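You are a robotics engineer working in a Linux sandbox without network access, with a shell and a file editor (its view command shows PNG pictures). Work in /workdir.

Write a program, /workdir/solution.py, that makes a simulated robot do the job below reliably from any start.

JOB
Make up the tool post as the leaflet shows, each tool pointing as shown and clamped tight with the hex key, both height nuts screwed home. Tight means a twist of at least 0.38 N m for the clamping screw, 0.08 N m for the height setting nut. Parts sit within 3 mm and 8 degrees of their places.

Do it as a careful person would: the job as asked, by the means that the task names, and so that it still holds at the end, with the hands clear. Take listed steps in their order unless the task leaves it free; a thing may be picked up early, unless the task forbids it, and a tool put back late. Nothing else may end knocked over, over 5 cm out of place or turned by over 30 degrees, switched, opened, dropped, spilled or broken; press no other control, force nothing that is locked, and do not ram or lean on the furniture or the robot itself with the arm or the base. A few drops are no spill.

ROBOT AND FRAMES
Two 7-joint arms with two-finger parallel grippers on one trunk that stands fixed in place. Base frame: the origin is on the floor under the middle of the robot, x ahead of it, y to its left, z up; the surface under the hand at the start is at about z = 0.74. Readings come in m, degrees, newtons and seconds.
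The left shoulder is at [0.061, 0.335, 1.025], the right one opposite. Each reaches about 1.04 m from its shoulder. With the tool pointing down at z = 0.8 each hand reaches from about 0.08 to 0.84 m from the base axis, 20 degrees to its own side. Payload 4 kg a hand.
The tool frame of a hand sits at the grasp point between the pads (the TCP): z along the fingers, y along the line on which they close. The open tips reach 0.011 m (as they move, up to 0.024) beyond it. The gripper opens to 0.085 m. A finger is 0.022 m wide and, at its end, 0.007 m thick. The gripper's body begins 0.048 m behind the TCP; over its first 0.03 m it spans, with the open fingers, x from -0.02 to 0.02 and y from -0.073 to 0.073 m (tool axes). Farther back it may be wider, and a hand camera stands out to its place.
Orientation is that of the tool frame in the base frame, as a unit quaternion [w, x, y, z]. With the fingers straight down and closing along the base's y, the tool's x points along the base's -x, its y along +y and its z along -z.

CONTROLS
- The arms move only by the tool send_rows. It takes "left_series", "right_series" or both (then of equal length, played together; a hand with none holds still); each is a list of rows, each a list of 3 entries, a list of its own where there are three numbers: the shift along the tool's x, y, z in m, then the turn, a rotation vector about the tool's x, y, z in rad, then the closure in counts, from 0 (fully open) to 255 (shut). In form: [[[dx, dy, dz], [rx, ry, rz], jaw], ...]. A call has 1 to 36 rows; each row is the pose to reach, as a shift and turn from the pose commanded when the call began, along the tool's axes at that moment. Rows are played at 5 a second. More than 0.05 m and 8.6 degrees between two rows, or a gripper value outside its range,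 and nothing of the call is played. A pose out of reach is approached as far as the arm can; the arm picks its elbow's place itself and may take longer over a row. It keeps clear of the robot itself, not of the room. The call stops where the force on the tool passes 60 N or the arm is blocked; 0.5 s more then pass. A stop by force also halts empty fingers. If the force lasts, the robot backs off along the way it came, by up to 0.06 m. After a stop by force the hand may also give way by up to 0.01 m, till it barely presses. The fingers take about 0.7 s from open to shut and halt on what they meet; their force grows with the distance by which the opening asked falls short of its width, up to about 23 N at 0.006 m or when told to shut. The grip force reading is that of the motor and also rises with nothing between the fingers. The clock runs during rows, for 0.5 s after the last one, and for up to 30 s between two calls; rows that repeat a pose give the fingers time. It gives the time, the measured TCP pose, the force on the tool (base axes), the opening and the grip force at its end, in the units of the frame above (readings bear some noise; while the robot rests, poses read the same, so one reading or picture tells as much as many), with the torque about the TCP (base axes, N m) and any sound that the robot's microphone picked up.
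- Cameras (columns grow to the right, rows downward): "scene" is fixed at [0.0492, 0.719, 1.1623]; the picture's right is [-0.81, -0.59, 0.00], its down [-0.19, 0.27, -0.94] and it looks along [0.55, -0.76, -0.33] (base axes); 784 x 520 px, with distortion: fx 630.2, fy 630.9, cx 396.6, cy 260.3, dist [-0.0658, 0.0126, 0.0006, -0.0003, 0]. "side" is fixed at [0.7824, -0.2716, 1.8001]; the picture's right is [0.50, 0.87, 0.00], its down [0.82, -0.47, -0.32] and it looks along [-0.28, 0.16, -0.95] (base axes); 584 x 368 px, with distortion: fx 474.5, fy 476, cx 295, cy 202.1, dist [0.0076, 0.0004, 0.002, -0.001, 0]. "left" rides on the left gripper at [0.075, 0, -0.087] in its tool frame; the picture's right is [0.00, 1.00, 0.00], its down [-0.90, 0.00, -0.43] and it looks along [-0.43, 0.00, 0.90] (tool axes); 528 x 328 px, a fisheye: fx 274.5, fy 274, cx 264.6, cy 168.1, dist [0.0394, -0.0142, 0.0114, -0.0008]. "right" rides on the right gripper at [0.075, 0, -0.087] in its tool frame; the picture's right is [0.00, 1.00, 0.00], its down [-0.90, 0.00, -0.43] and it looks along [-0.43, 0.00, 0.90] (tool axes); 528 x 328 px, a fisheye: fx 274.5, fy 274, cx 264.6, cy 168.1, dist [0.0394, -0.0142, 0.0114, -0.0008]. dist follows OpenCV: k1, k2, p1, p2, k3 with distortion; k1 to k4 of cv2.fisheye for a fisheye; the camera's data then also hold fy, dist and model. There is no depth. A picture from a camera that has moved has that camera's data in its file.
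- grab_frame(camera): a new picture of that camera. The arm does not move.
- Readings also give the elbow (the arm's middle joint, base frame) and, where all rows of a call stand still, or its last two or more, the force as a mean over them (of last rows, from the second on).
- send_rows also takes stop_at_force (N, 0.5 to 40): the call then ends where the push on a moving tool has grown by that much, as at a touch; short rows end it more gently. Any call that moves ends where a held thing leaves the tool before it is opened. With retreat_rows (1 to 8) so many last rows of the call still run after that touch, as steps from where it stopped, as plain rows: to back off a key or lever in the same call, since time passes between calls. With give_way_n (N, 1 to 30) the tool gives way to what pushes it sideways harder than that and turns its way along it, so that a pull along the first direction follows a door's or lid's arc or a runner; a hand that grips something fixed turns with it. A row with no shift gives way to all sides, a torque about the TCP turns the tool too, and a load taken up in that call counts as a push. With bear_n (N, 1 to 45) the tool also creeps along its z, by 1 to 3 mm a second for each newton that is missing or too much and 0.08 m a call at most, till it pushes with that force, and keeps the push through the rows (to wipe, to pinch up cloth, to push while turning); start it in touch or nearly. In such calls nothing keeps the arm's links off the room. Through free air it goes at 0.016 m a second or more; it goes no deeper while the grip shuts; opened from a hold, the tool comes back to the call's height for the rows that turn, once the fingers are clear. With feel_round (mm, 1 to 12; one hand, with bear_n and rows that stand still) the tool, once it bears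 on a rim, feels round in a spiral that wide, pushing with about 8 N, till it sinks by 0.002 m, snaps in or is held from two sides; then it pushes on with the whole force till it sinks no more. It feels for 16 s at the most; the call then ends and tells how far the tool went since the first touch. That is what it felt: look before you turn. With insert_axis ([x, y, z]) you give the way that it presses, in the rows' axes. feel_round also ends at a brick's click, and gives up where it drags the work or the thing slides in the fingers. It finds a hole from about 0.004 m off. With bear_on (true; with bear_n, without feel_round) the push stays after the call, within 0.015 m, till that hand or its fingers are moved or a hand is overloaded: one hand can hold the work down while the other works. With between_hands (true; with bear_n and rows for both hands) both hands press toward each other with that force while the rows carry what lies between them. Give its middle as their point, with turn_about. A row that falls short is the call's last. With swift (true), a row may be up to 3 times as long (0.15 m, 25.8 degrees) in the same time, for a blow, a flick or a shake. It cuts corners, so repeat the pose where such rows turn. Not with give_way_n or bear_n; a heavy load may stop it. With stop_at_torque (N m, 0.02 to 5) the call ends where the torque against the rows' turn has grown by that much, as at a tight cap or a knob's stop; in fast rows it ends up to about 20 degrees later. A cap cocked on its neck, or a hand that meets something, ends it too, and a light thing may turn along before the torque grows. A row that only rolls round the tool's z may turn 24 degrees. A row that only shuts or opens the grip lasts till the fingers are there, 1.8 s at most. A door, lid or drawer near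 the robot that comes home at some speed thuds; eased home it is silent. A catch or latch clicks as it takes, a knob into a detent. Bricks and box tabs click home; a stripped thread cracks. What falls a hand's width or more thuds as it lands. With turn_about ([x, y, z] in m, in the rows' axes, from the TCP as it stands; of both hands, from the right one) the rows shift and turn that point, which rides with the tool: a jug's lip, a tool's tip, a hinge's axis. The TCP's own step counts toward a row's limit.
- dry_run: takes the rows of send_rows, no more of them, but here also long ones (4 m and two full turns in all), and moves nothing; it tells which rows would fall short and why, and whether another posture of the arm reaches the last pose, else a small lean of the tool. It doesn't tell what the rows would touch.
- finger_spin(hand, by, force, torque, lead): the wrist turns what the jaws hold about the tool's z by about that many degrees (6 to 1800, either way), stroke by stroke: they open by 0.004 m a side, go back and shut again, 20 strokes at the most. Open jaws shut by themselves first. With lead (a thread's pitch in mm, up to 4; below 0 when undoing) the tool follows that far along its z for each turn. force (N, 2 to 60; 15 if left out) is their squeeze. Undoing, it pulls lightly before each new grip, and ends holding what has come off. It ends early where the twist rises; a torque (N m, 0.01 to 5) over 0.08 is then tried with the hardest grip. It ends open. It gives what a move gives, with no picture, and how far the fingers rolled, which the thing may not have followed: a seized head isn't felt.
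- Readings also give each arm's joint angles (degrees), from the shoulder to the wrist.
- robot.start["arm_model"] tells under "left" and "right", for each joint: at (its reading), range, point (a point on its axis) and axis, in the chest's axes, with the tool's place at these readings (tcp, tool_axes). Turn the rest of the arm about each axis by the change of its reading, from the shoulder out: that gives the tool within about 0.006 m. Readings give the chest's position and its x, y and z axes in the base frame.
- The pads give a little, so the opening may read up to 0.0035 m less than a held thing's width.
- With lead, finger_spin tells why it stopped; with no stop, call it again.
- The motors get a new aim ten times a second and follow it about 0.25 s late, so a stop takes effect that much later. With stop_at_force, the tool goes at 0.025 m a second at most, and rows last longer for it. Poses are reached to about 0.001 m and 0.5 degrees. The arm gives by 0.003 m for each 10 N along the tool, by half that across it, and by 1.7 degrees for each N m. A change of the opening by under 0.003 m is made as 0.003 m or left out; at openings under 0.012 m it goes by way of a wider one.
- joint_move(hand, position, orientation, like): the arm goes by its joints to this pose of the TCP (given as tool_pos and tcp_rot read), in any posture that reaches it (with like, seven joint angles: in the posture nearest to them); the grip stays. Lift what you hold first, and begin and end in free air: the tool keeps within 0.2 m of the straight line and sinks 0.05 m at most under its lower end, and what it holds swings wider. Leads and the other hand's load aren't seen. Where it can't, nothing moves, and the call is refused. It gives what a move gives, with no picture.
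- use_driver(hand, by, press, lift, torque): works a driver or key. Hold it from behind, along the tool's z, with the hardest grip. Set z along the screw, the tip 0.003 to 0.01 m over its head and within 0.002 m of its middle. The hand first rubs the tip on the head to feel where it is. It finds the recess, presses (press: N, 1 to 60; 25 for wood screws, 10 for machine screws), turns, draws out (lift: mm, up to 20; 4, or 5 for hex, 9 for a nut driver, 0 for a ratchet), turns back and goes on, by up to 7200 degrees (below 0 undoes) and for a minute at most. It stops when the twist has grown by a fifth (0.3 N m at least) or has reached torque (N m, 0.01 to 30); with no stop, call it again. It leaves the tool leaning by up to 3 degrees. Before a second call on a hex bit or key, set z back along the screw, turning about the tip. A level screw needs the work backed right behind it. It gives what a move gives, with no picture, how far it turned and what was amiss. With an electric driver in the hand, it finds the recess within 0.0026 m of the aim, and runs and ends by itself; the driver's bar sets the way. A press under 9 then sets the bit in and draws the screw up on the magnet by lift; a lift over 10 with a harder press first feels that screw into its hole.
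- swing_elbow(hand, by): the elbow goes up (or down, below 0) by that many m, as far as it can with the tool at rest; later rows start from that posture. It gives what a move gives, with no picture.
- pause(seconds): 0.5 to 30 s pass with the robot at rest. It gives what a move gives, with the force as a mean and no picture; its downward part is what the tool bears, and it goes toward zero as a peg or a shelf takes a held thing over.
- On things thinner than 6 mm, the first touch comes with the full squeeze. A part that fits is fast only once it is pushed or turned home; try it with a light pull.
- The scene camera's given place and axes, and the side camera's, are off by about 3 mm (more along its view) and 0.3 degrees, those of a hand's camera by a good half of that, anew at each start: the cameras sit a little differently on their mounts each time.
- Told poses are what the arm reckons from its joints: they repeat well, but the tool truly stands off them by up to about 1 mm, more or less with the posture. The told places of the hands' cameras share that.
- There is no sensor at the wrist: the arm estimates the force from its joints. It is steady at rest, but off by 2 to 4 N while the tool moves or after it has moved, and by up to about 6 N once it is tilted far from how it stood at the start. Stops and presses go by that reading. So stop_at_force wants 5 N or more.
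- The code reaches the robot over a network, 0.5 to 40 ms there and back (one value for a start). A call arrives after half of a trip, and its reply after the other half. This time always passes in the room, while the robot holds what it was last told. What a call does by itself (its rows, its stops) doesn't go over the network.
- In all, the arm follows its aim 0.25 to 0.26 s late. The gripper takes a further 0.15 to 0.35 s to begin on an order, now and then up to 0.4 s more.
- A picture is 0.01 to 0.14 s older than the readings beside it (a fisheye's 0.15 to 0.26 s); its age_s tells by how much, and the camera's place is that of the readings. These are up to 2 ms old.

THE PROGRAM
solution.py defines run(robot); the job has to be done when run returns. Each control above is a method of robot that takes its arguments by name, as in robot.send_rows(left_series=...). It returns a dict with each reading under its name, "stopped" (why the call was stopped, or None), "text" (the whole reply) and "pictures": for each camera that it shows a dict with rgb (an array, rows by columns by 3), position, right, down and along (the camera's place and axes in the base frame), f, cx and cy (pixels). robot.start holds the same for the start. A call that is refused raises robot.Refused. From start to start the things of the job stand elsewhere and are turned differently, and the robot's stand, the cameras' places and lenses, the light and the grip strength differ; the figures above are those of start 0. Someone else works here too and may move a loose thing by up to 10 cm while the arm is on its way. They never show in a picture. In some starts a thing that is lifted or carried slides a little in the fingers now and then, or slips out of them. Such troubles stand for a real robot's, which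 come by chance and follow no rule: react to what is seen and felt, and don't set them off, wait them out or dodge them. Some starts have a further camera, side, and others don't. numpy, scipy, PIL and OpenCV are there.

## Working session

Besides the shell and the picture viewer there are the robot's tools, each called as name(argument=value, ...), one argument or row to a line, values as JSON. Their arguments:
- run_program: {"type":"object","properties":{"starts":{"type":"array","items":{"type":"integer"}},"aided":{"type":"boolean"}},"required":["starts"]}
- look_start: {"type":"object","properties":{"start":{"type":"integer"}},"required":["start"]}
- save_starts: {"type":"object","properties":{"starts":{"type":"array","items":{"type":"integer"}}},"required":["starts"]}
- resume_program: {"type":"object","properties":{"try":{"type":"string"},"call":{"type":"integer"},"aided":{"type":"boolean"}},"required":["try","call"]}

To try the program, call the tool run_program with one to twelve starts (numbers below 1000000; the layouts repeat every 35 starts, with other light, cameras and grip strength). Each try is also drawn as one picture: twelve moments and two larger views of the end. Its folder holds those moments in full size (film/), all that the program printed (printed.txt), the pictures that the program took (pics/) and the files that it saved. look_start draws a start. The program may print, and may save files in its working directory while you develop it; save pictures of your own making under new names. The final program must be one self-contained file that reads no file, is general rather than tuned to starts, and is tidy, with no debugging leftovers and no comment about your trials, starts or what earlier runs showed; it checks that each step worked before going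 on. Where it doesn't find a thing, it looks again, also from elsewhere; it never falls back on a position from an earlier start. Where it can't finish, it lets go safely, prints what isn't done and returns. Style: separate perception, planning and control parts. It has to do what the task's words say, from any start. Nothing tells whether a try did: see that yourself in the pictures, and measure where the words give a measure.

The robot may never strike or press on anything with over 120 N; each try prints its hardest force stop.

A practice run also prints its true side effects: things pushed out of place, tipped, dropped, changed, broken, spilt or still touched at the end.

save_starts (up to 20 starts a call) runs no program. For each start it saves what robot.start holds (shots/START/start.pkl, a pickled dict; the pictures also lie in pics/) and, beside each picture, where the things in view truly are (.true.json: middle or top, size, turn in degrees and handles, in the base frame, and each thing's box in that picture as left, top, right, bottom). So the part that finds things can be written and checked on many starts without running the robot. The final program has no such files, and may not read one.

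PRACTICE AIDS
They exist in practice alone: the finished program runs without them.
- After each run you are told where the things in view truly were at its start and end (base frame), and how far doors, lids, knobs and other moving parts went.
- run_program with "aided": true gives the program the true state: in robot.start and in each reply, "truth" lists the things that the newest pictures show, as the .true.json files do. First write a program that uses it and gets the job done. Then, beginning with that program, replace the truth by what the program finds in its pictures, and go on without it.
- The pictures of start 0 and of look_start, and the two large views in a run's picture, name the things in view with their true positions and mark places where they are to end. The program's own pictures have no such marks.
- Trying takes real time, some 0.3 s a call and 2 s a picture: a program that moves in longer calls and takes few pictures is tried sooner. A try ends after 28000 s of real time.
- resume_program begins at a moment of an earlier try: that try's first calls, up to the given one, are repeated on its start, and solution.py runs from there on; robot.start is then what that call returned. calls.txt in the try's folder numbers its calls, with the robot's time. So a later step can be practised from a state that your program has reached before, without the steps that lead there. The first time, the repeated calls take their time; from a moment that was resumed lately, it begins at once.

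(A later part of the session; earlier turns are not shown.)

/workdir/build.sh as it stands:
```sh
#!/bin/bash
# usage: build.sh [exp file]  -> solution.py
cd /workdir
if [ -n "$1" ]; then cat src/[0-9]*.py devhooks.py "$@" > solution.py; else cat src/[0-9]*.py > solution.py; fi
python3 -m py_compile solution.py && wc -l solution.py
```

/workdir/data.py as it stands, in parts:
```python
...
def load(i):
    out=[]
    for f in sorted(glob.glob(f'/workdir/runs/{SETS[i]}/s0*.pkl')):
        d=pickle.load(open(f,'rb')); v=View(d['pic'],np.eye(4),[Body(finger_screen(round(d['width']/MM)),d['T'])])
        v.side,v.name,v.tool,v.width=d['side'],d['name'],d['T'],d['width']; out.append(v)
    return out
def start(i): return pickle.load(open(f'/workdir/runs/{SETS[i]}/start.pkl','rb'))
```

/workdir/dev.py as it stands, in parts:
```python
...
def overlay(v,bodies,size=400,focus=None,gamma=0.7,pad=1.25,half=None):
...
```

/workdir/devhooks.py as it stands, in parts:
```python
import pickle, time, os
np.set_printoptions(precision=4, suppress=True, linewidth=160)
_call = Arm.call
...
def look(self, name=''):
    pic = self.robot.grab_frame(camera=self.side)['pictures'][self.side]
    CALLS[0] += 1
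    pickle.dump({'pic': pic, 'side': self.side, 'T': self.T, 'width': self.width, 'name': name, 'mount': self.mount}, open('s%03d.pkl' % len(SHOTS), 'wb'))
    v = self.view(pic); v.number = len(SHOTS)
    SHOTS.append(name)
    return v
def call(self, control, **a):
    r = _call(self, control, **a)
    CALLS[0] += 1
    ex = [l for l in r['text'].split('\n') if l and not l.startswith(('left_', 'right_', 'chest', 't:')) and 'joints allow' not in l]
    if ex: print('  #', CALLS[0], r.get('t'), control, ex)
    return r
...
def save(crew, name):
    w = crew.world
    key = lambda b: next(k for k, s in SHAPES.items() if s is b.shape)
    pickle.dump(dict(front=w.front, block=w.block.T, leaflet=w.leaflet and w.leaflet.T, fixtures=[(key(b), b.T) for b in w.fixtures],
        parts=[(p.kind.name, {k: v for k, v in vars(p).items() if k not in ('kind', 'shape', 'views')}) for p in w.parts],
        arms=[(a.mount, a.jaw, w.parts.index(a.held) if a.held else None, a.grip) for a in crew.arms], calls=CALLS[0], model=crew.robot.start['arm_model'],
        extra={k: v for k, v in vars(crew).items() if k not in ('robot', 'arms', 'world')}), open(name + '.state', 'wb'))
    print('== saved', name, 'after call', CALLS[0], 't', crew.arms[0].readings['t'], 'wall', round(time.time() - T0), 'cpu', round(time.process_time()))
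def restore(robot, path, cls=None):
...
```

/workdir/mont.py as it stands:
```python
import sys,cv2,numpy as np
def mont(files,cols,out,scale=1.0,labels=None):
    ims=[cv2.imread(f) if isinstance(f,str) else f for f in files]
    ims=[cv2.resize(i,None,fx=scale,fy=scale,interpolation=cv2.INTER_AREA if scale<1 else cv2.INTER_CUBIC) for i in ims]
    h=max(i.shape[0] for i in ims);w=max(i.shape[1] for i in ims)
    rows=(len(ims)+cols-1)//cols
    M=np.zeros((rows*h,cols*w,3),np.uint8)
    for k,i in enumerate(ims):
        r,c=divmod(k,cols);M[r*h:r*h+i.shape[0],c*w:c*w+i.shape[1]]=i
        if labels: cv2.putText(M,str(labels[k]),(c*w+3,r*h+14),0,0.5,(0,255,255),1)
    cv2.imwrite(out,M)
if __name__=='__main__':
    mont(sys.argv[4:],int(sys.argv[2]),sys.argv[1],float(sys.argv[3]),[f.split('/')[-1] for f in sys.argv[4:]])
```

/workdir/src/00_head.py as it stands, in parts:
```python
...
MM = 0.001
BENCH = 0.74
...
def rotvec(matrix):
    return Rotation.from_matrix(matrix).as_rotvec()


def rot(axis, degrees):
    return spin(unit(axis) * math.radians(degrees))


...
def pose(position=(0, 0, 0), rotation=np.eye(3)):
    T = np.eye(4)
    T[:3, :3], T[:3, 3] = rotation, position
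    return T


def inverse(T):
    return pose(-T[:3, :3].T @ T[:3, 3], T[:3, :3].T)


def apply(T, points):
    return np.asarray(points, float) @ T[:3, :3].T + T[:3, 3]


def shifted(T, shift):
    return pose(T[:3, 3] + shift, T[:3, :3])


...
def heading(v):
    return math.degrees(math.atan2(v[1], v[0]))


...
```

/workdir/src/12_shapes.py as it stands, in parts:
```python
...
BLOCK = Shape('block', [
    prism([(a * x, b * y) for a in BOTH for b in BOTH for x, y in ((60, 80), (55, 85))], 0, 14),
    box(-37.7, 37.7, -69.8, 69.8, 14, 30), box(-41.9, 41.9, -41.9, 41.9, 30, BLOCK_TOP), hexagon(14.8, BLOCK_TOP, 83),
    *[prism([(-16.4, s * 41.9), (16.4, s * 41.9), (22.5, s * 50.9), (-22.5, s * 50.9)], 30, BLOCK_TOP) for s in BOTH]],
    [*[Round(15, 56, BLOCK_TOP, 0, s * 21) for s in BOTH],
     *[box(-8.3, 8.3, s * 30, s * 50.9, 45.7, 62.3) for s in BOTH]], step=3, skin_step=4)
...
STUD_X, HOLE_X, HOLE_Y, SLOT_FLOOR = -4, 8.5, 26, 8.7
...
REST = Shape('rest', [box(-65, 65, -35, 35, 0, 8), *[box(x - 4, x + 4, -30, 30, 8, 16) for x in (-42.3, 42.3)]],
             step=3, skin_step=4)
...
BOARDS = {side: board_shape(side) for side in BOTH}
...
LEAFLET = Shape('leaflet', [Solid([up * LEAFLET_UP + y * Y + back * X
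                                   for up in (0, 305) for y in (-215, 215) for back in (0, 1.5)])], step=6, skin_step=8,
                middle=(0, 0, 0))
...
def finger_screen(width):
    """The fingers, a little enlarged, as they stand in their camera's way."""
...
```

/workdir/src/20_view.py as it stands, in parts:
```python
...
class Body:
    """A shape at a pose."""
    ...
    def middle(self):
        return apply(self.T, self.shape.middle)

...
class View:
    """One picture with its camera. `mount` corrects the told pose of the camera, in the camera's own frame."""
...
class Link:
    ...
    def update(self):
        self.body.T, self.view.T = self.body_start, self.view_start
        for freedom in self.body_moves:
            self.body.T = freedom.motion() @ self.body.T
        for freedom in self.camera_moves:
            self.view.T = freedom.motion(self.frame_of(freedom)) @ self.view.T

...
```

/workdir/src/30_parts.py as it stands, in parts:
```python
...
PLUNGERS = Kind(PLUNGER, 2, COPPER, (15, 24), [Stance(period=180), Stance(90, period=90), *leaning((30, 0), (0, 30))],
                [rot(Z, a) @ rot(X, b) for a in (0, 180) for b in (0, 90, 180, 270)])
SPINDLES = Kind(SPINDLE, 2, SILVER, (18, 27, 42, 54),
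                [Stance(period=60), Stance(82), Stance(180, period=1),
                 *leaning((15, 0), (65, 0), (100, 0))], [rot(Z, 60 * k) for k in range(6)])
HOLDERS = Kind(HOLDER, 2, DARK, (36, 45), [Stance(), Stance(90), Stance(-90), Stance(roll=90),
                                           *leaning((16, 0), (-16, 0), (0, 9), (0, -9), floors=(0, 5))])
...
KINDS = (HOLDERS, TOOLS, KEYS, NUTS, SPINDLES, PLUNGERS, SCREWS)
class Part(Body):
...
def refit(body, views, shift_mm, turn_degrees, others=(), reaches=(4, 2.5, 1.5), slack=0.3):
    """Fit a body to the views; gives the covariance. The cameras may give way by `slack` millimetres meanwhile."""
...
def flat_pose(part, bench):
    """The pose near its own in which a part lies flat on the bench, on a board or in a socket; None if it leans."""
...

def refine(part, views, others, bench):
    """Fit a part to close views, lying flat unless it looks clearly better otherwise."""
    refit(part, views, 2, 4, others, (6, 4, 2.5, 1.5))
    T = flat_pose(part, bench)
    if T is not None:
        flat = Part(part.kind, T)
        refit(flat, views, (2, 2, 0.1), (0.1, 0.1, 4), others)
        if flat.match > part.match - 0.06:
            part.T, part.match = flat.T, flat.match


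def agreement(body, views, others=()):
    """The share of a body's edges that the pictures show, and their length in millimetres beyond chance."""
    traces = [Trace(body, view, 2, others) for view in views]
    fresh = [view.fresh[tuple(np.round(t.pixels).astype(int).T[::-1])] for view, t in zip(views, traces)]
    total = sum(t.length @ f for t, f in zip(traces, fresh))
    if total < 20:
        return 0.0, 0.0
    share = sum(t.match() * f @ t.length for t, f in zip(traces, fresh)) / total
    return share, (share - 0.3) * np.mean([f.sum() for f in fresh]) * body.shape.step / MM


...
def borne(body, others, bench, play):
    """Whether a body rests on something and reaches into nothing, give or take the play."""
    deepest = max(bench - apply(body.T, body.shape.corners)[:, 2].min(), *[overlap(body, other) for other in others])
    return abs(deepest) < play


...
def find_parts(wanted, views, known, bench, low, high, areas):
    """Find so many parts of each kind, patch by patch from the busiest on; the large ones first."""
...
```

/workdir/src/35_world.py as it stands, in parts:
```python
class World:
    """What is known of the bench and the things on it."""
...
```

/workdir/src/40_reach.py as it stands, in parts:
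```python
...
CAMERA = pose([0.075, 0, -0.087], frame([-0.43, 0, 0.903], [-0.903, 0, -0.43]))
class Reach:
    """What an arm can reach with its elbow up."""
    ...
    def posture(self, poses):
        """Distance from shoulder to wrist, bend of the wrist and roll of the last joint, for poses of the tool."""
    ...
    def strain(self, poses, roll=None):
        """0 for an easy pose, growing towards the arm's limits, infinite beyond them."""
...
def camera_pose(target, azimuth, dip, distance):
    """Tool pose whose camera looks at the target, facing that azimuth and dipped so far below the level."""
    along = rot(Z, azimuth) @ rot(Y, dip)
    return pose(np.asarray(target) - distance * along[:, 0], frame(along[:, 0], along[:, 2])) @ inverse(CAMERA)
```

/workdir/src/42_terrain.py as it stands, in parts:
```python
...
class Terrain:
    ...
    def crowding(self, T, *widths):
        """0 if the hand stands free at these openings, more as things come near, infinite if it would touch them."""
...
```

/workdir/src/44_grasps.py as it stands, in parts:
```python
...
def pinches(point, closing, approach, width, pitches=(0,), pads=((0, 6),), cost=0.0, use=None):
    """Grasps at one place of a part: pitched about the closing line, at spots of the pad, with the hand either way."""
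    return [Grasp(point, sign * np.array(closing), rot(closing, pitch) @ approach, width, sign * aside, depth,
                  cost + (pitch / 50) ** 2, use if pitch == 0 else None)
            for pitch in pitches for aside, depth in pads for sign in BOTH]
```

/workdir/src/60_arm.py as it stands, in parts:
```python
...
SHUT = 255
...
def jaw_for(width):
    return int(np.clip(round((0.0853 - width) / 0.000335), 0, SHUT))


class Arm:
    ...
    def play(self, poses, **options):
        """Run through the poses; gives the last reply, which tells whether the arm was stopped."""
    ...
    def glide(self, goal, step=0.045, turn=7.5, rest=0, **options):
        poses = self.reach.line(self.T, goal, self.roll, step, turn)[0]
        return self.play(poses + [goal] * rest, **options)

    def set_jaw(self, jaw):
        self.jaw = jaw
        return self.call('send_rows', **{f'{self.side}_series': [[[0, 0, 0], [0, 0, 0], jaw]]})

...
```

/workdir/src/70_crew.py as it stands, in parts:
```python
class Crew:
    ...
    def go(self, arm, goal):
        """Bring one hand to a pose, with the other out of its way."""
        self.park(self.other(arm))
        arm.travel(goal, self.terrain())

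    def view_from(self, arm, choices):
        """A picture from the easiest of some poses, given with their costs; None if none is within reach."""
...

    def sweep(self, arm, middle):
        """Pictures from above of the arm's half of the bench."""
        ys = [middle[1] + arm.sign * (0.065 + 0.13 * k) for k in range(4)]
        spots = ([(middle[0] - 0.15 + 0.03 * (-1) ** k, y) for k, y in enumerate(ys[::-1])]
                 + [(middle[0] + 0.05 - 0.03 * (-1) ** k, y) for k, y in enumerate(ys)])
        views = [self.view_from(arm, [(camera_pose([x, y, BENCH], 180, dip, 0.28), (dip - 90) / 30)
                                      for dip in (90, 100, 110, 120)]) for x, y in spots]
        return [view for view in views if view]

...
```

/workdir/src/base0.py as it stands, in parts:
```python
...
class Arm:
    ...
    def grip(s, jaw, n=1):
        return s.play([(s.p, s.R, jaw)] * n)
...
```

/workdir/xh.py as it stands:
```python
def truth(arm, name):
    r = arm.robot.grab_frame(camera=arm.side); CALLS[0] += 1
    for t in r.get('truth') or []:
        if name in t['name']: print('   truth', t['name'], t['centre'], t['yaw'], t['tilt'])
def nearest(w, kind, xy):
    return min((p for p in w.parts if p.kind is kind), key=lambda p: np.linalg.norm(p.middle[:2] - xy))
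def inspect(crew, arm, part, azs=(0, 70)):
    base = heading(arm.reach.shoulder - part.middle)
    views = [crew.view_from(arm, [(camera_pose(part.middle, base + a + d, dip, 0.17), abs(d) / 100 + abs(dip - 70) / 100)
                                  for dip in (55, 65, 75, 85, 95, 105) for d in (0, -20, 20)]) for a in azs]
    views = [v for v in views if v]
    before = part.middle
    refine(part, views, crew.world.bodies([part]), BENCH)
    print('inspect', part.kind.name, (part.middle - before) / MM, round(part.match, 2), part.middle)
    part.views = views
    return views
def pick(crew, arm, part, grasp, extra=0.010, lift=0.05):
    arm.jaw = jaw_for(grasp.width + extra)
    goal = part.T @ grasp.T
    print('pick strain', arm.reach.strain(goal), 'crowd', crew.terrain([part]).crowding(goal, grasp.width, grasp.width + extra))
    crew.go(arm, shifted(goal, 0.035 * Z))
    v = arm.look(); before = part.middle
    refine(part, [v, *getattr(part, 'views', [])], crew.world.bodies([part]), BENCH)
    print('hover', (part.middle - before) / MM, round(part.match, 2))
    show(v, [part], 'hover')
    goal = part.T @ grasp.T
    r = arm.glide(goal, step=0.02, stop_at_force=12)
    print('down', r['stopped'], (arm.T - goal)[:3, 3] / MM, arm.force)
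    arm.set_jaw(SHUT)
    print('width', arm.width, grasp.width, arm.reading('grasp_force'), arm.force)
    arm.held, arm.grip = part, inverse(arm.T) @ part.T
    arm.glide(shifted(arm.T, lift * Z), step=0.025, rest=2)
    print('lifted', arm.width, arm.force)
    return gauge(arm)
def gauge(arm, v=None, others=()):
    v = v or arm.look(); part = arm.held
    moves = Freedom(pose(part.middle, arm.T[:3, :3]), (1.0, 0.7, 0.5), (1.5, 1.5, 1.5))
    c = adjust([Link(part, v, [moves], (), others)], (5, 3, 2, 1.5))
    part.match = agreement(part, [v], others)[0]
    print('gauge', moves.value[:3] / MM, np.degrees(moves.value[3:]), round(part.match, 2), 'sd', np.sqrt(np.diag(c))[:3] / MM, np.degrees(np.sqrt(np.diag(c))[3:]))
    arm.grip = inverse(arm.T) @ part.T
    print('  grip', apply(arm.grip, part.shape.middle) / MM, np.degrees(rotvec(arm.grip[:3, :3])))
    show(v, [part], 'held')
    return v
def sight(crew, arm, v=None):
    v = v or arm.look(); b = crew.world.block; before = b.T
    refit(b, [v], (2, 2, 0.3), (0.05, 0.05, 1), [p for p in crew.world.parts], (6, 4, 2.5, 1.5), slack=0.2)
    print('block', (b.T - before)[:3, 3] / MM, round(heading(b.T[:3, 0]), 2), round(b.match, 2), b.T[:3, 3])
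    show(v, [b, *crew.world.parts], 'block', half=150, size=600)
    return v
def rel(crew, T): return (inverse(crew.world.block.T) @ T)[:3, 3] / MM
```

View /workdir/v/a.png

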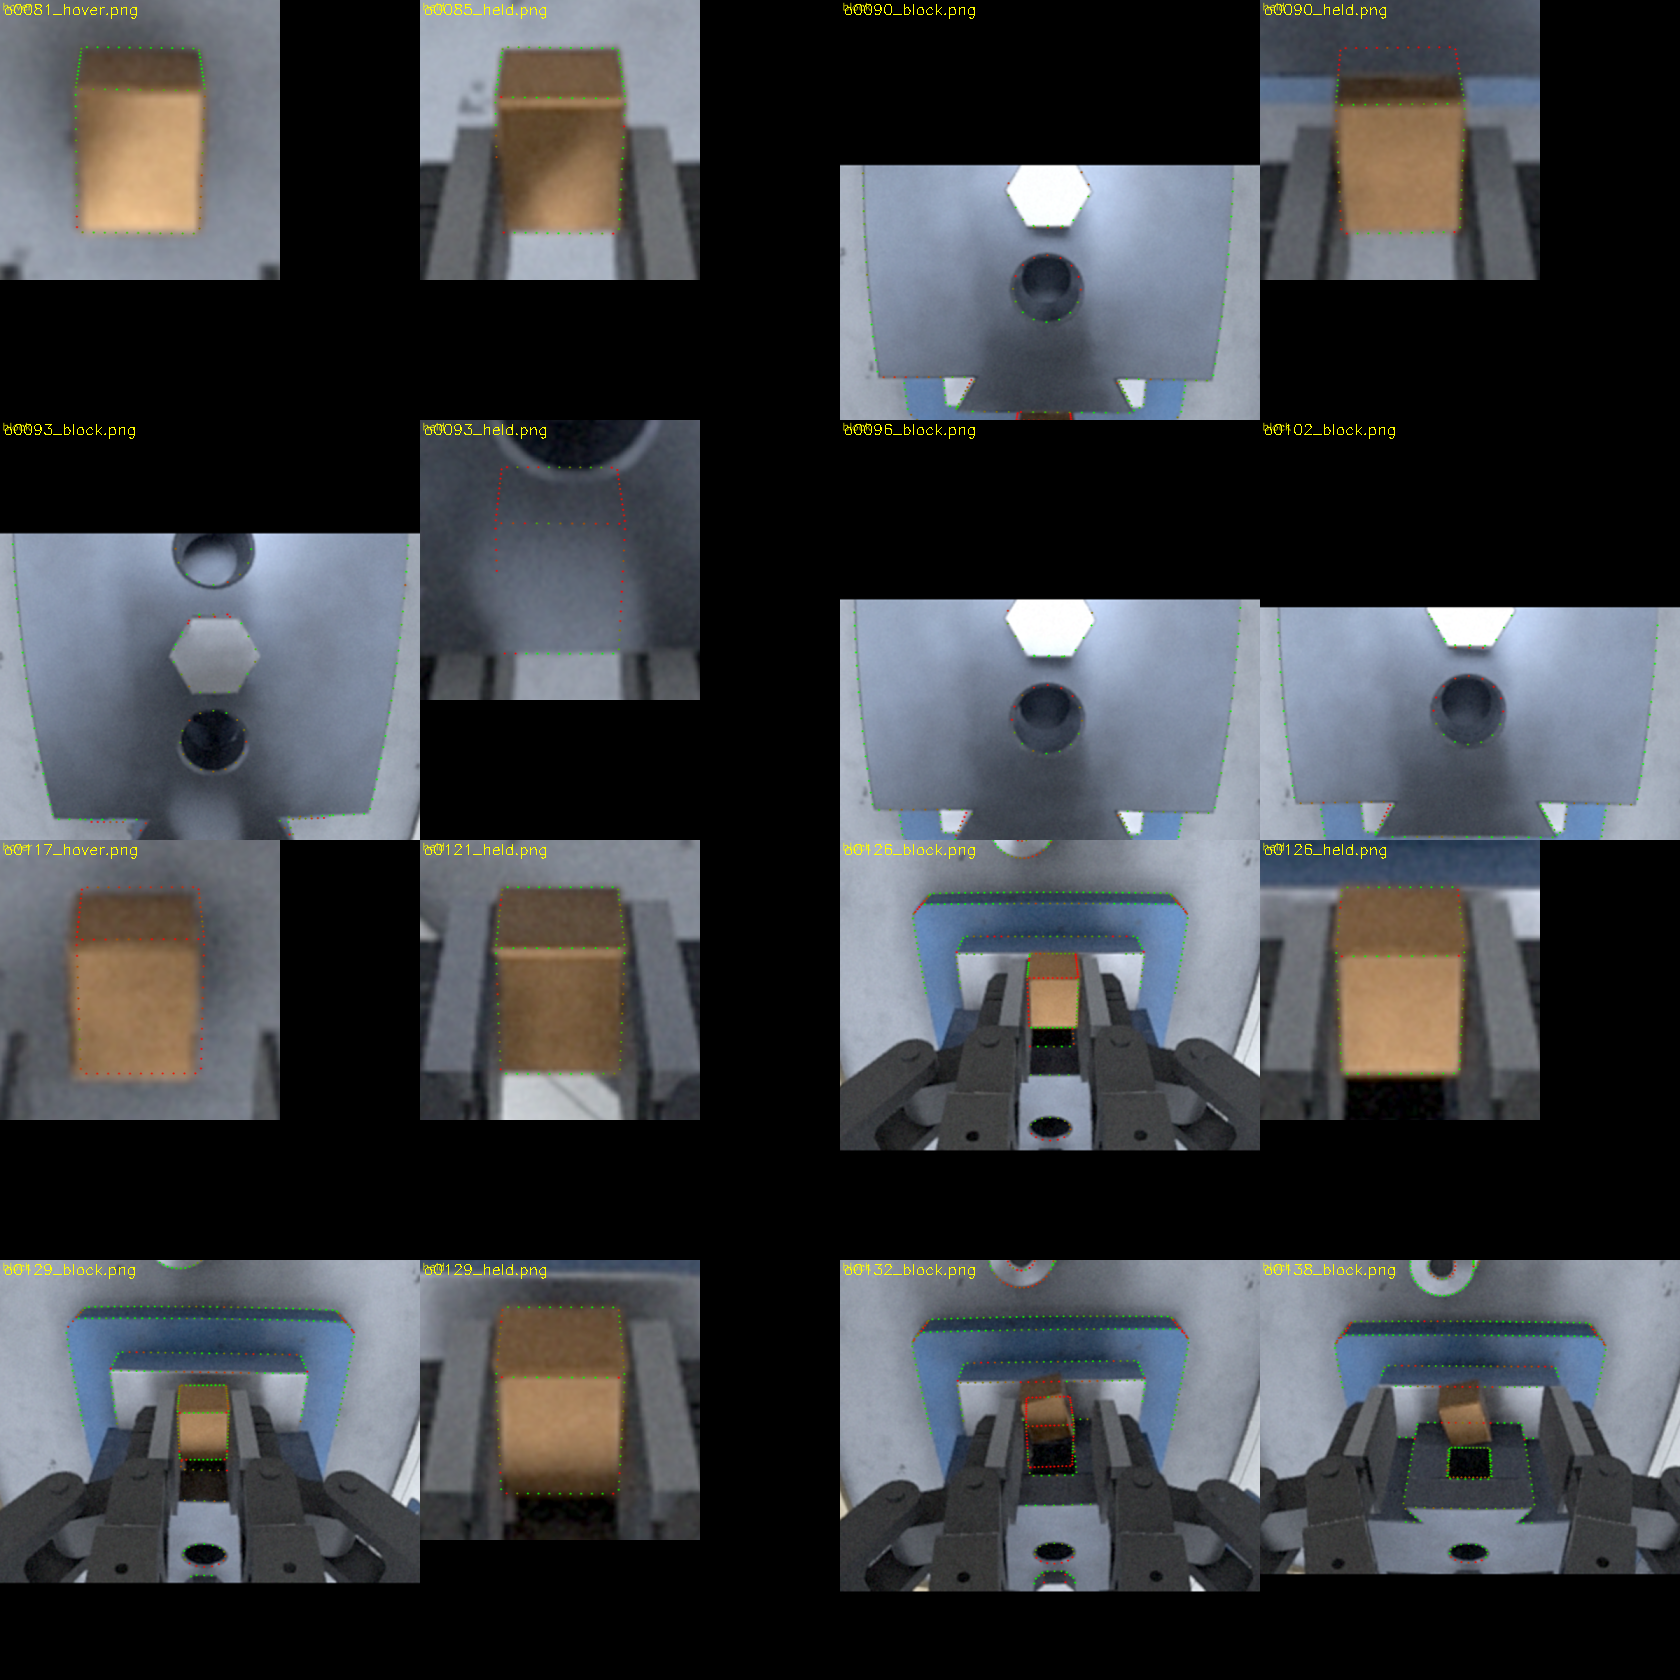

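```bash
cd /workdir && python3 - <<'EOF'
p='src/30_parts.py'; s=open(p).read()
a=s.index('def refine('); b=s.index('def agreement(')
s=s[:a]+'''def refine(part, views, others, bench):
    """Fit a part to close views, lying flat unless it looks clearly better otherwise."""
    free = Part(part.kind, part.T)
    refit(free, views, 2, 4, others, (6, 4, 2.5, 1.5))
    flats = [Part(part.kind, T) for T in (flat_pose(part, bench), flat_pose(free, bench)) if T is not None]
    for flat in flats:
        refit(flat, views, (2, 2, 0.1), (0.1, 0.1, 4), others, (5, 3, 1.5))
    best = max([free, *flats], key=lambda p: p.match - 0.06 * (p is free))
    part.T, part.match = best.T, best.match


'''+s[b:]
open(p,'w').write(s)
p='devhooks.py'; s=open(p).read()
s=s.replace("    if ex: print(","    ex = [l.split('; the commanded')[0] for l in ex]\n    if ex: print(")
s=s.replace("precision=4, suppress=True, linewidth=160)","precision=2, suppress=True, linewidth=160)")
open(p,'w').write(s)
p='xh.py'; s=open(p).read()
s=s.replace("round(part.match, 2), part.middle)","round(part.match, 2), part.middle / MM)").replace("print('width', arm.width","print('width', arm.width / MM")
s=s.replace(", 'sd', np.sqrt(np.diag(c))[:3] / MM, np.degrees(np.sqrt(np.diag(c))[3:]))",")").replace("round(b.match, 2), b.T[:3, 3])","round(b.match, 2), b.T[:3, 3] / MM)")
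s=s.replace("    print('  grip', apply(arm.grip, part.shape.middle) / MM, np.degrees(rotvec(arm.grip[:3, :3])))\n","")
s=s.replace("def gauge(arm, v=None, others=()):","def gauge(arm, v=None, others=(), turn=1.5):").replace("(1.5, 1.5, 1.5))","(1.5, 1.5, turn))")
s+='''
def choose(crew, arm, part, grasps, places, extra=0.01):
    terrain = crew.terrain([part]); best = []
    for g in grasps:
        ends = [(arm.reach.strain(P @ g.T) + terrain.crowding(P @ g.T, g.width, g.width + 0.005), k) for k, P in enumerate(places)]
        for tw in part.kind.twins:
            T = part.T @ tw @ g.T
            if T[2, 2] < -0.5:
                best.append((g.cost + arm.reach.strain(T) + terrain.crowding(T, g.width, g.width + extra) + min(ends)[0], len(best), tw, g, places[min(ends)[1]]))
    cost, _, tw, g, P = min(best); print('cost', round(cost, 2))
    assert np.isfinite(cost)
    part.T = part.T @ tw
    return g, P
def at(crew, x, y, z, yaw=0): return crew.world.block.T @ pose(np.array([x, y, z]) * MM, rot(Z, yaw))
def adopt(crew, arm, kind, xy):
    w = crew.world; c = np.r_[xy, BENCH + 0.01]
    views = [crew.view_from(arm, [(camera_pose(c + [dx, dy, 0], 180, dip, 0.2), (dip - 90) / 30) for dip in (90, 100, 110, 120)]) for dx, dy in ((-.04, -.04), (.04, -.04), (.04, .04), (-.04, .04))]
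    found = w.find_parts({kind: 1}, [v for v in views if v], c - 0.04, c + 0.04)
    print('adopt', [(p.middle / MM, p.match) for p in found]); w.parts += found
    return found[0]
'''
open(p,'w').write(s)
EOF
cat > e3.py <<'EOF'

def run(robot):
    crew = restore(robot, 'runs/012_start0/plungerright.state'); w = crew.world; L, R = crew.arms
    for arm, side, xy in ((L, 1, (0.728, 0.095)),):
        part = nearest(w, PLUNGERS, xy)
        inspect(crew, arm, part)
        g, P = choose(crew, arm, part, pinches((-5, 0, 8), Y, -Z, 15.8, (0, 15, 30, -15, -30), ((6, 6),))[::1], [at(crew, 0, side * 55, 46.05, -90 * side)])
        pick(crew, arm, part, g)
        out = lambda d: at(crew, 0, side * (41 + d), 46.05, -90 * side) @ inverse(arm.grip)
        crew.go(arm, out(28))
        v = sight(crew, arm)
        arm.glide(out(22), rest=1)
        print('aim err', rel(crew, part.T), arm.force)
        axis = (arm.T[:3, :3].T @ part.T[:3, 0]).tolist()
        r = arm.play([arm.T] * 10, bear_n=8, feel_round=3, insert_axis=axis)
        print('after', rel(crew, part.T), arm.force)
        arm.held = None
        arm.set_jaw(jaw_for(0.024))
        back = out(33); arm.glide(back, rest=1)
        v = sight(crew, arm); truth(arm, 'plunger')
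        arm.set_jaw(SHUT)
        r = arm.glide(out(0), step=0.005, stop_at_force=8)
        print('pushed', rel(crew, arm.T), arm.force)
        arm.glide(out(35), rest=2)
        part.T = out(0) @ arm.grip
        arm.set_jaw(jaw_for(0.05))
        v = sight(crew, arm); truth(arm, 'plunger')
    save(crew, 'plungers')
    for arm, side, xy in ((L, 1, (0.58, 0.175)), (R, -1, (0.452, -0.312))):
        part = nearest(w, SPINDLES, xy) if side == 1 else adopt(crew, arm, SPINDLES, xy)
        inspect(crew, arm, part)
        g, P = choose(crew, arm, part, pinches((0, 0, 39), Y, -Z, 13.9, (0,), ((0, 6),)), [at(crew, 0, side * 21, 48, 60 * k) for k in range(6)])
        pick(crew, arm, part, g)
        up = lambda d: shifted(at(crew, 0, side * 21, 48, heading(P[:3, 0])), d * MM * Z) @ inverse(arm.grip)
        crew.go(arm, up(40))
        v = sight(crew, arm); gauge(arm, v)
        arm.glide(up(30), rest=1)
        print('aim err', rel(crew, part.T), arm.force)
        r = arm.play([arm.T] * 10, bear_n=8, feel_round=3)
        print('after', rel(crew, part.T), arm.force)
        arm.held = None
        arm.set_jaw(jaw_for(0.02))
        arm.glide(shifted(arm.T, 0.04 * Z), rest=2)
        v = sight(crew, arm); truth(arm, 'spindle')
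    save(crew, 'spindles')
    for arm, side, xy in ((L, 1, (0.521, 0.354)), (R, -1, (0.464, -0.202))):
        part = nearest(w, HOLDERS, xy)
        inspect(crew, arm, part)
        g, P = choose(crew, arm, part, pinches((STUD_X, 0, 49), Y, -Z, 7.3, (0,), ((0, 7),)), [at(crew, 0, side * 60, 45, 90 * side)])
        pick(crew, arm, part, g)
        up = lambda z: at(crew, 0, side * 60, z, 90 * side) @ inverse(arm.grip)
        crew.go(arm, up(90))
        v = sight(crew, arm); gauge(arm, v, turn=4)
        arm.glide(up(79), rest=1)
        print('aim err', rel(crew, part.T), arm.force)
        save(crew, 'holderup' + arm.side)
        r = arm.play([arm.T] * 10, bear_n=8, feel_round=3)
        print('after', rel(crew, part.T), arm.force)
        v = sight(crew, arm); truth(arm, 'holder')
        arm.held = None
        arm.set_jaw(jaw_for(0.02))
        arm.glide(shifted(arm.T, 0.04 * Z), rest=2)
        refit(part, [arm.look()], (1, 1, 6), 1, [w.block], (10, 6, 4, 2)); print(rel(crew, part.T))
        v = sight(crew, arm); truth(arm, 'holder')
    save(crew, 'holders')
EOF
./build.sh xh.py e3.py
```

```text
1587 solution.py
```

resume_program(
  try="012_start0",
  call=103,
  aided=true,
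)

```text
start 0: the program crashed; ended at 154 s after 10 calls; force stops 0; side effects: none; picture: runs/013_start0/film.png
truly, at the start (base frame, m): locking plunger middle [0.632, -0.467, 0.748], turned -72.0 degrees; cam spindle middle [0.452, -0.312, 0.762], turned 132.0 degrees; spare tool holder middle [0.464, -0.202, 0.773], turned 150.0 degrees; spare turning tool middle [0.689, -0.305, 0.755], turned 101.0 degrees; locking plunger middle [0.728, 0.095, 0.748], turned -130.0 degrees; cam spindle middle [0.58, 0.175, 0.773], turned -90.0 degrees; spare tool holder middle [0.521, 0.354, 0.768], turned 85.0 degrees; spare turning tool middle [0.676, 0.309, 0.755], turned 155.0 degrees; clamping screw middle [0.582, -0.258, 0.765], turned -89.0 degrees; clamping screw middle [0.595, -0.309, 0.754], turned 133.0 degrees; height setting nut middle [0.485, -0.386, 0.755], turned 1.0 degrees; clamping screw middle [0.58, 0.23, 0.765], turned -90.0 degrees; clamping screw middle [0.612, 0.281, 0.754], turned -158.0 degrees; height setting nut middle [0.645, 0.1, 0.755], turned 53.0 degrees; large hex key middle [0.482, -0.057, 0.759], turned -95.0 degrees; second holder board middle [0.605, 0.225, 0.759], turned -90.0 degrees
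truly, at the end (base frame, m): locking plunger middle [0.655, -0.061, 0.793], turned 91.0 degrees; cam spindle middle [0.452, -0.312, 0.762], turned 132.0 degrees; spare tool holder middle [0.464, -0.202, 0.773], turned 150.0 degrees; spare turning tool middle [0.689, -0.305, 0.755], turned 101.0 degrees; locking plunger middle [0.728, 0.095, 0.748], turned -130.0 degrees; cam spindle middle [0.58, 0.175, 0.773], turned -90.0 degrees; spare tool holder middle [0.521, 0.354, 0.768], turned 85.0 degrees; spare turning tool middle [0.676, 0.309, 0.755], turned 155.0 degrees; clamping screw middle [0.582, -0.258, 0.765], turned -89.0 degrees; clamping screw middle [0.595, -0.309, 0.754], turned 133.0 degrees; height setting nut middle [0.485, -0.386, 0.755], turned 1.0 degrees; clamping screw middle [0.58, 0.23, 0.765], turned -90.0 degrees; clamping screw middle [0.612, 0.281, 0.754], turned -158.0 degrees; height setting nut middle [0.645, 0.1, 0.755], turned 53.0 degrees; tool post block middle [0.655, -0.02, 0.781], turned -90.0 degrees; tool post leaflet middle [0.862, 0.017, 0.873], turned -89.0 degrees
inspect plunger [-0.96  0.67 -5.61] 0.81 [727.68  95.27 741.89]
cost inf
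Traceback (most recent call last):
  File "solution.py", line 1529, in run
    g, P = choose(crew, arm, part, pinches((-5, 0, 8), Y, -Z, 15.8, (0, 15, 30, -15, -30), ((6, 6),))[::1], [at(crew, 0, side * 55, 46.05, -90 * side)])
           ~~~~~~^^^^^^^^^^^^^^^^^^^^^^^^^^^^^^^^^^^^^^^^^^^^^^^^^^^^^^^^^^^^^^^^^^^^^^^^^^^^^^^^^^^^^^^^^^^^^^^^^^^^^^^^^^^^^^^^^^^^^^^^^^^^^^^^^^^^^^^
  File "solution.py", line 1513, in choose
    assert np.isfinite(cost)
           ~~~~~~~~~~~^^^^^^
AssertionError
```

```bash
cd /workdir && cat > t20.py <<'EOF'
exec(open('/workdir/dev.py').read())
def loadv(run, ks=None):
    out=[]
    for f in sorted(glob.glob(f'/workdir/runs/{run}/s0*.pkl')):
        d=pickle.load(open(f,'rb')); v=View(d['pic'],d['mount'],[Body(finger_screen(round(d['width']/MM)),d['T'])]); v.tool=d['T']; v.side=d['side']; out.append(v)
    return out if ks is None else [out[k] for k in ks]
def loadstate(path):
    d=pickle.load(open('/workdir/runs/'+path,'rb')); SH={'block': BLOCK, 'rest': REST, 'leaflet': LEAFLET, 'L': BOARDS[1], 'R': BOARDS[-1]}
    w=World(BENCH); w.front, w.block, w.leaflet = d['front'], Body(BLOCK, d['block']), Body(LEAFLET, d['leaflet'])
    w.fixtures = [Body(SH[k], T) for k, T in d['fixtures']]
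    for n, v in d['parts']:
        p = Part(next(k for k in KINDS if k.name == n), v['T']); vars(p).update(v); w.parts.append(p)
    return w
def nearest(w, kind, xy):
    return min((p for p in w.parts if p.kind is kind), key=lambda p: np.linalg.norm(p.middle[:2] - xy))
EOF
cat > t21.py <<'EOF'
exec(open('/workdir/t20.py').read())
w=loadstate('012_start0/plungerright.state'); vs=loadv('013_start0')
p=nearest(w,PLUNGERS,(0.728,0.095)); print(p.T,p.middle,p.match)
for v in vs: print(v.eye-p.middle)
f=Part(PLUNGERS,flat_pose(p,BENCH)); refit(f,vs,(2,2,.1),(.1,.1,4)); print(f.middle,f.match)
g=Part(PLUNGERS,p.T); refit(g,vs,2,4,(),(6,4,2.5,1.5)); print(g.middle,g.match,g.T)
mont([overlay(v,[b],300) for b in (p,f,g) for v in vs],6,'v/a.png')
EOF
python3 t21.py
```

```text
[[ 0.6551 -0.7555  0.0048  0.7286]
 [ 0.7555  0.6552  0.0072  0.0945]
 [-0.0086 -0.0011  1.      0.7395]
 [ 0.      0.      0.      1.    ]] [0.7286 0.0946 0.7475] 0.7799932270588085
[ 0.04   -0.0135  0.1662]
[0.0086 0.011  0.1702]
[0.7281 0.0949 0.7479] 0.6182886795626076
[0.7277 0.0953 0.7419] 0.8083647559341033 [[ 0.6387 -0.7694 -0.0081  0.7277]
 [ 0.7694  0.6387  0.0103  0.0952]
 [-0.0027 -0.0128  0.9999  0.7339]
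 [ 0.      0.      0.      1.    ]]
```

View /workdir/v/a.png

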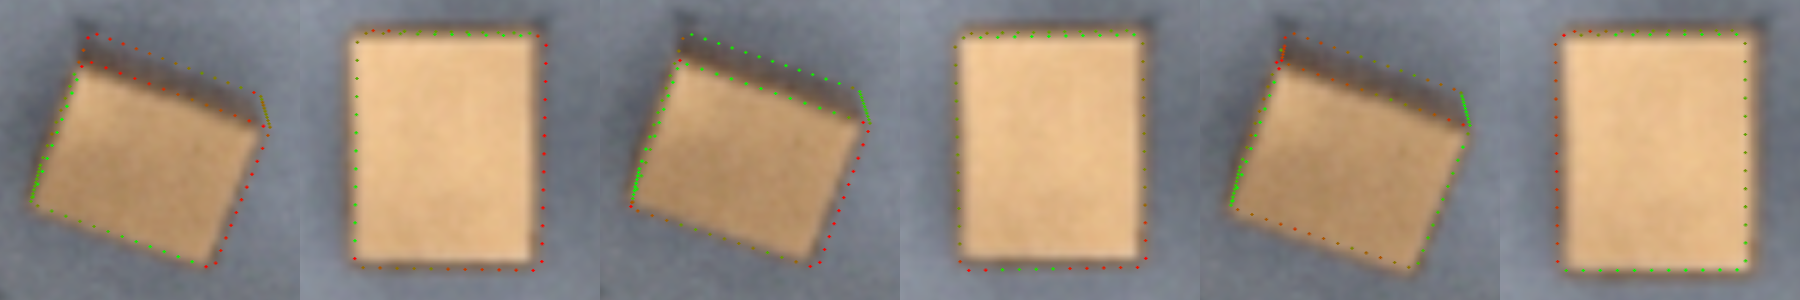

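```bash
cd /workdir && python3 - <<'EOF'
p='src/30_parts.py'; s=open(p).read()
s=s.replace("""    best = max([free, *flats], key=lambda p: p.match - 0.06 * (p is free))
""","""    doubt = 0.08 if borne(free, others, bench, 0.0015) else 0.4
    best = max([free, *flats], key=lambda p: p.match - doubt * (p is free))
""")
open(p,'w').write(s)
p='src/70_crew.py'; s=open(p).read()
s=s.replace('''    def sweep(self''','''    def close_views(self, arm, target, count, distance=0.17):
        """Pictures of one spot from places well apart."""
        poses = [(camera_pose(target, azimuth, dip, distance), abs(dip - 68) / 60)
                 for azimuth in range(0, 360, 20) for dip in (55, 65, 75, 90, 105, 120)]
        views = []
        for _ in range(count):
            turns = abs(arm.reach.posture([T for T, _ in poses])[2] - arm.roll) / 400
            repeats = [sum(3 * max(0, 1 - np.linalg.norm((T @ CAMERA)[:3, 3] - view.eye) / 0.09) for view in views)
                       for T, _ in poses]
            view = self.view_from(arm, [(T, cost + turn + repeat) for (T, cost), turn, repeat in zip(poses, turns, repeats)])
            views += [view] if view else []
        return views

    def sweep(self''')
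open(p,'w').write(s)
p='xh.py'; s=open(p).read()
a=s.index("    base = heading(arm.reach"); b=s.index("    before = part.middle\n    refine")
s=s[:a]+"    views = crew.close_views(arm, part.middle, 2)\n"+s[b:]
open(p,'w').write(s)
EOF
./build.sh xh.py e3.py
```

```text
1598 solution.py
```

resume_program(
  try="012_start0",
  call=103,
  aided=true,
)

```text
start 0: the program crashed; ended at 155 s after 10 calls; force stops 0; side effects: none; picture: runs/014_start0/film.png
truly, at the start (base frame, m): locking plunger middle [0.632, -0.467, 0.748], turned -72.0 degrees; cam spindle middle [0.452, -0.312, 0.762], turned 132.0 degrees; spare tool holder middle [0.464, -0.202, 0.773], turned 150.0 degrees; spare turning tool middle [0.689, -0.305, 0.755], turned 101.0 degrees; locking plunger middle [0.728, 0.095, 0.748], turned -130.0 degrees; cam spindle middle [0.58, 0.175, 0.773], turned -90.0 degrees; spare tool holder middle [0.521, 0.354, 0.768], turned 85.0 degrees; spare turning tool middle [0.676, 0.309, 0.755], turned 155.0 degrees; clamping screw middle [0.582, -0.258, 0.765], turned -89.0 degrees; clamping screw middle [0.595, -0.309, 0.754], turned 133.0 degrees; height setting nut middle [0.485, -0.386, 0.755], turned 1.0 degrees; clamping screw middle [0.58, 0.23, 0.765], turned -90.0 degrees; clamping screw middle [0.612, 0.281, 0.754], turned -158.0 degrees; height setting nut middle [0.645, 0.1, 0.755], turned 53.0 degrees; large hex key middle [0.482, -0.057, 0.759], turned -95.0 degrees; second holder board middle [0.605, 0.225, 0.759], turned -90.0 degrees
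truly, at the end (base frame, m): cam spindle middle [0.452, -0.312, 0.762], turned 132.0 degrees; spare tool holder middle [0.464, -0.202, 0.773], turned 150.0 degrees; spare turning tool middle [0.689, -0.305, 0.755], turned 101.0 degrees; locking plunger middle [0.728, 0.095, 0.748], turned -130.0 degrees; cam spindle middle [0.58, 0.175, 0.773], turned -90.0 degrees; spare tool holder middle [0.521, 0.354, 0.768], turned 85.0 degrees; spare turning tool middle [0.676, 0.309, 0.755], turned 155.0 degrees; clamping screw middle [0.582, -0.258, 0.765], turned -89.0 degrees; clamping screw middle [0.595, -0.309, 0.754], turned 133.0 degrees; height setting nut middle [0.485, -0.386, 0.755], turned 1.0 degrees; clamping screw middle [0.58, 0.23, 0.765], turned -90.0 degrees; clamping screw middle [0.612, 0.281, 0.754], turned -158.0 degrees; height setting nut middle [0.645, 0.1, 0.755], turned 53.0 degrees; tool post block middle [0.655, -0.02, 0.781], turned -90.0 degrees; tool post leaflet middle [0.862, 0.017, 0.873], turned -89.0 degrees; second holder board middle [0.605, 0.225, 0.759], turned -90.0 degrees
inspect plunger [ 0.06 -0.5   0.41] 0.72 [728.71  94.1  747.9 ]
cost inf
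Traceback (most recent call last):
  File "solution.py", line 1540, in run
    g, P = choose(crew, arm, part, pinches((-5, 0, 8), Y, -Z, 15.8, (0, 15, 30, -15, -30), ((6, 6),))[::1], [at(crew, 0, side * 55, 46.05, -90 * side)])
           ~~~~~~^^^^^^^^^^^^^^^^^^^^^^^^^^^^^^^^^^^^^^^^^^^^^^^^^^^^^^^^^^^^^^^^^^^^^^^^^^^^^^^^^^^^^^^^^^^^^^^^^^^^^^^^^^^^^^^^^^^^^^^^^^^^^^^^^^^^^^^
  File "solution.py", line 1524, in choose
    assert np.isfinite(cost)
           ~~~~~~~~~~~^^^^^^
AssertionError
```

```bash
cd /workdir && cat >> t20.py <<'EOF'
ST=pickle.load(open('/workdir/shots/0/start.pkl','rb'))
REACH={s:Reach(ST['arm_model'][s],np.array(ST['chest position'])) for s in ('left','right')}
EOF
cat > t21.py <<'EOF'
exec(open('/workdir/t20.py').read())
w=loadstate('012_start0/plungerright.state')
part=nearest(w,PLUNGERS,(0.728,0.095)); part.T=flat_pose(part,BENCH); r=REACH['left']
terrain=w.terrain([part]); P=w.block.T@pose(np.array([0,55,46.05])*MM,rot(Z,-90))
for g in pinches((-5, 0, 8), Y, -Z, 15.8, (0, 15, 30, -15, -30), ((6, 6),)):
    print(apply(g.T,[0,0,0])/MM, r.strain(P@g.T), terrain.crowding(P@g.T,g.width,g.width+.005), [(round(float(r.strain(part.T@tw@g.T)),1), terrain.crowding(part.T@tw@g.T,g.width,g.width+.01)) for tw in PLUNGERS.twins if (part.T@tw@g.T)[2,2]<-.5])
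EOF
python3 t21.py
```

```text
[ 1.      0.     26.4499] 0.06584617532109427 inf [(0.5, np.float64(0.5)), (0.5, np.float64(0.5))]
[ 1.      0.     26.4499] 0.0 inf [(0.5, np.float64(0.5)), (0.5, np.float64(0.5))]
[ 5.5707  0.     24.2683] 0.715287229090517 inf [(inf, inf), (0.0, inf)]
[ 5.5707  0.     24.2683] 0.5468345681599408 inf [(inf, inf), (0.0, inf)]
[ 9.4211  0.     20.9781] inf inf [(inf, inf), (0.0, inf)]
[ 9.4211  0.     20.9781] inf inf [(inf, inf), (0.0, inf)]
[-3.9796  0.     27.3741] 0.0 inf [(0.0, np.float64(2.5)), (inf, inf)]
[-3.9796  0.     27.3741] 0.0 inf [(0.0, np.float64(0.0)), (inf, np.float64(2.5))]
[-9.0288  0.     26.9781] 0.0 inf [(0.0, inf), (inf, inf)]
[-9.0288  0.     26.9781] 0.0 inf [(0.0, inf), (inf, inf)]
```

```bash
cd /workdir && sed -i 's/((6, 6),))\[::1\]/((-6, 6),))/' e3.py && ./build.sh xh.py e3.py
```

```text
1598 solution.py
```

resume_program(
  try="012_start0",
  call=103,
  aided=true,
)

```text
start 0: the program crashed; ended at 211 s after 41 calls; force stops 0; side effects: none; picture: runs/015_start0/film.png
truly, at the start (base frame, m): locking plunger middle [0.632, -0.467, 0.748], turned -72.0 degrees; cam spindle middle [0.452, -0.312, 0.762], turned 132.0 degrees; spare tool holder middle [0.464, -0.202, 0.773], turned 150.0 degrees; spare turning tool middle [0.689, -0.305, 0.755], turned 101.0 degrees; locking plunger middle [0.728, 0.095, 0.748], turned -130.0 degrees; cam spindle middle [0.58, 0.175, 0.773], turned -90.0 degrees; spare tool holder middle [0.521, 0.354, 0.768], turned 85.0 degrees; spare turning tool middle [0.676, 0.309, 0.755], turned 155.0 degrees; clamping screw middle [0.582, -0.258, 0.765], turned -89.0 degrees; clamping screw middle [0.595, -0.309, 0.754], turned 133.0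 degrees; height setting nut middle [0.485, -0.386, 0.755], turned 1.0 degrees; clamping screw middle [0.58, 0.23, 0.765], turned -90.0 degrees; clamping screw middle [0.612, 0.281, 0.754], turned -158.0 degrees; height setting nut middle [0.645, 0.1, 0.755], turned 53.0 degrees; large hex key middle [0.482, -0.057, 0.759], turned -95.0 degrees; second holder board middle [0.605, 0.225, 0.759], turned -90.0 degrees
truly, at the end (base frame, m): cam spindle middle [0.452, -0.312, 0.762], turned 132.0 degrees; spare tool holder middle [0.464, -0.202, 0.773], turned 150.0 degrees; spare turning tool middle [0.689, -0.305, 0.755], turned 101.0 degrees; locking plunger middle [0.655, 0.021, 0.793], turned 91.0 degrees; cam spindle middle [0.58, 0.175, 0.773], turned -90.0 degrees; spare tool holder middle [0.521, 0.354, 0.768], turned 85.0 degrees; spare turning tool middle [0.676, 0.309, 0.755], turned 155.0 degrees; clamping screw middle [0.582, -0.258, 0.765], turned -89.0 degrees; clamping screw middle [0.595, -0.309, 0.754], turned 133.0 degrees; height setting nut middle [0.485, -0.386, 0.755], turned 1.0 degrees; clamping screw middle [0.58, 0.23, 0.765], turned -90.0 degrees; clamping screw middle [0.612, 0.281, 0.754], turned -158.0 degrees; height setting nut middle [0.645, 0.1, 0.755], turned 53.0 degrees; second holder board middle [0.605, 0.225, 0.759], turned -90.0 degrees; tool post block middle [0.655, -0.02, 0.781], turned -90.0 degrees; hex key rest middle [0.482, -0.057, 0.748], turned -95.0 degrees
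inspect plunger [0.22 0.78 0.41] 0.7 [728.86  95.38 747.9 ]
cost 2.12
pick strain 0.39791960684432465 crowd 0.0
hover [ 0.01 -0.2   0.02] 0.71
down None [ 0.21 -0.29  0.16] [ 0.5  0.4 -1.2]
width 16.0 0.0158 23.0 [ 0.6  0.3 -0.7]
lifted 0.016 [ 0.1  0.2 -0.8]
gauge [-1.03  0.17  0.58] [-0.19 -1.81  1.07] 0.8
block [-0.08  0.44 -0.52] -0.08 0.75 [654.98 -19.22 740.04]
aim err [-0.54 63.14 45.29] [ 1.5  0.7 -2.6]
  # 127 193.3 send_rows ['the left tool went since the first touch: [0.0001, -0.0003, -0.0009]']
after [-0.09 51.32 45.12] [ 3.8  2.  -1.8]
block [0.91 0.95 0.15] 0.05 0.69 [655.89 -18.26 740.19]
   truth locking plunger [0.655, 0.033, 0.793] 90.0 7
  # 133 199.2 send_rows ['stopped in row 7 (left hand): the force on the tool changed by as much as was asked']
pushed [-1.26 60.71 72.33] [ 2.3  2.7 -0.8]
block [-0.53 -1.38 -0.02] 0.13 0.73 [655.36 -19.65 740.17]
   truth locking plunger [0.655, 0.021, 0.793] 91.0 0
== saved plungers after call 137 t 201.6 wall 47 cpu 4
inspect spindle [-0.32  1.07  0.05] 0.68 [579.82 176.36 772.67]
cost inf
Traceback (most recent call last):
  File "solution.py", line 1565, in run
    g, P = choose(crew, arm, part, pinches((0, 0, 39), Y, -Z, 13.9, (0,), ((0, 6),)), [at(crew, 0, side * 21, 48, 60 * k) for k in range(6)])
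           ~~~~~~^^^^^^^^^^^^^^^^^^^^^^^^^^^^^^^^^^^^^^^^^^^^^^^^^^^^^^^^^^^^^^^^^^^^^^^^^^^^^^^^^^^^^^^^^^^^^^^^^^^^^^^^^^^^^^^^^^^^^^^^^^^^
  File "solution.py", line 1524, in choose
    assert np.isfinite(cost)
           ~~~~~~~~~~~^^^^^^
AssertionError
```

```bash
cd /workdir && python3 - <<'EOF'
s=open('e3.py').read()
a=s.index("    for arm, side, xy in ((L, 1, (0.728"); b=s.index("    for arm, side, xy in ((L, 1, (0.58, 0.175))")
s=s[:a]+s[b:]
s=s.replace("012_start0/plungerright","015_start0/plungers").replace("pinches((0, 0, 39), Y, -Z, 13.9, (0,), ((0, 6),))","pinches((0, 0, 42), Y, -Z, 13.9, (0,), ((0, 6),))").replace("side * 21, 48, 60 * k","side * 21, 49, 60 * k")
s=s.replace("[at(crew, 0, side * 60, 45, 90 * side)]","[at(crew, 0, side * 60, 50, 90 * side)]").replace("rest=1","rest=2")
open('e3.py','w').write(s)
EOF
cat > t21.py <<'EOF'
exec(open('/workdir/t20.py').read())
w=loadstate('015_start0/plungers.state')
def chk(part,grasps,places,r):
  terrain=w.terrain([part])
  for g in grasps:
    print([(round(float(r.strain(P@g.T)),1), float(terrain.crowding(P@g.T,g.width,g.width+.005))) for P in places], [(round(float(r.strain(part.T@tw@g.T)),1), float(terrain.crowding(part.T@tw@g.T,g.width,g.width+.01))) for tw in part.kind.twins if (part.T@tw@g.T)[2,2]<-.5])
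at=lambda x,y,z,yaw: w.block.T @ pose(np.array([x, y, z]) * MM, rot(Z, yaw))
chk(nearest(w,SPINDLES,(0.58,0.175)),pinches((0, 0, 42), Y, -Z, 13.9, (0,), ((0, 6),)),[at(0,21,49,60*k) for k in range(6)],REACH['left'])
chk(nearest(w,HOLDERS,(0.58,0.375)),pinches((STUD_X, 0, 49), Y, -Z, 7.3, (0,), ((0, 7),)),[at(0,60,50,90)],REACH['left'])
chk(nearest(w,HOLDERS,(0.58,-0.375)),pinches((STUD_X, 0, 49), Y, -Z, 7.3, (0,), ((0, 7),)),[at(0,-60,50,-90)],REACH['right'])
EOF
python3 t21.py;  ./build.sh xh.py e3.py
```

```text
[(1.1, 0.0), (0.1, 0.0), (0.1, 0.0), (0.1, 0.0), (0.1, 0.0), (1.0, 0.0)] [(0.3, 0.0), (0.0, 0.0), (0.0, 0.0), (0.0, 0.0), (0.0, 0.0), (inf, 0.0)]
[(0.1, 0.0), (0.1, 0.0), (1.0, 0.0), (1.1, 0.0), (0.1, 0.0), (0.1, 0.0)] [(0.0, 0.0), (0.0, 0.0), (inf, 0.0), (0.3, 0.0), (0.0, 0.0), (0.0, 0.0)]
[(0.0, 0.0)] [(0.0, 0.0)]
[(0.1, 0.0)] [(0.0, 0.0)]
[(0.0, 0.0)] [(0.7, 0.0)]
[(0.0, 0.0)] [(0.9, 0.0)]
1573 solution.py
```

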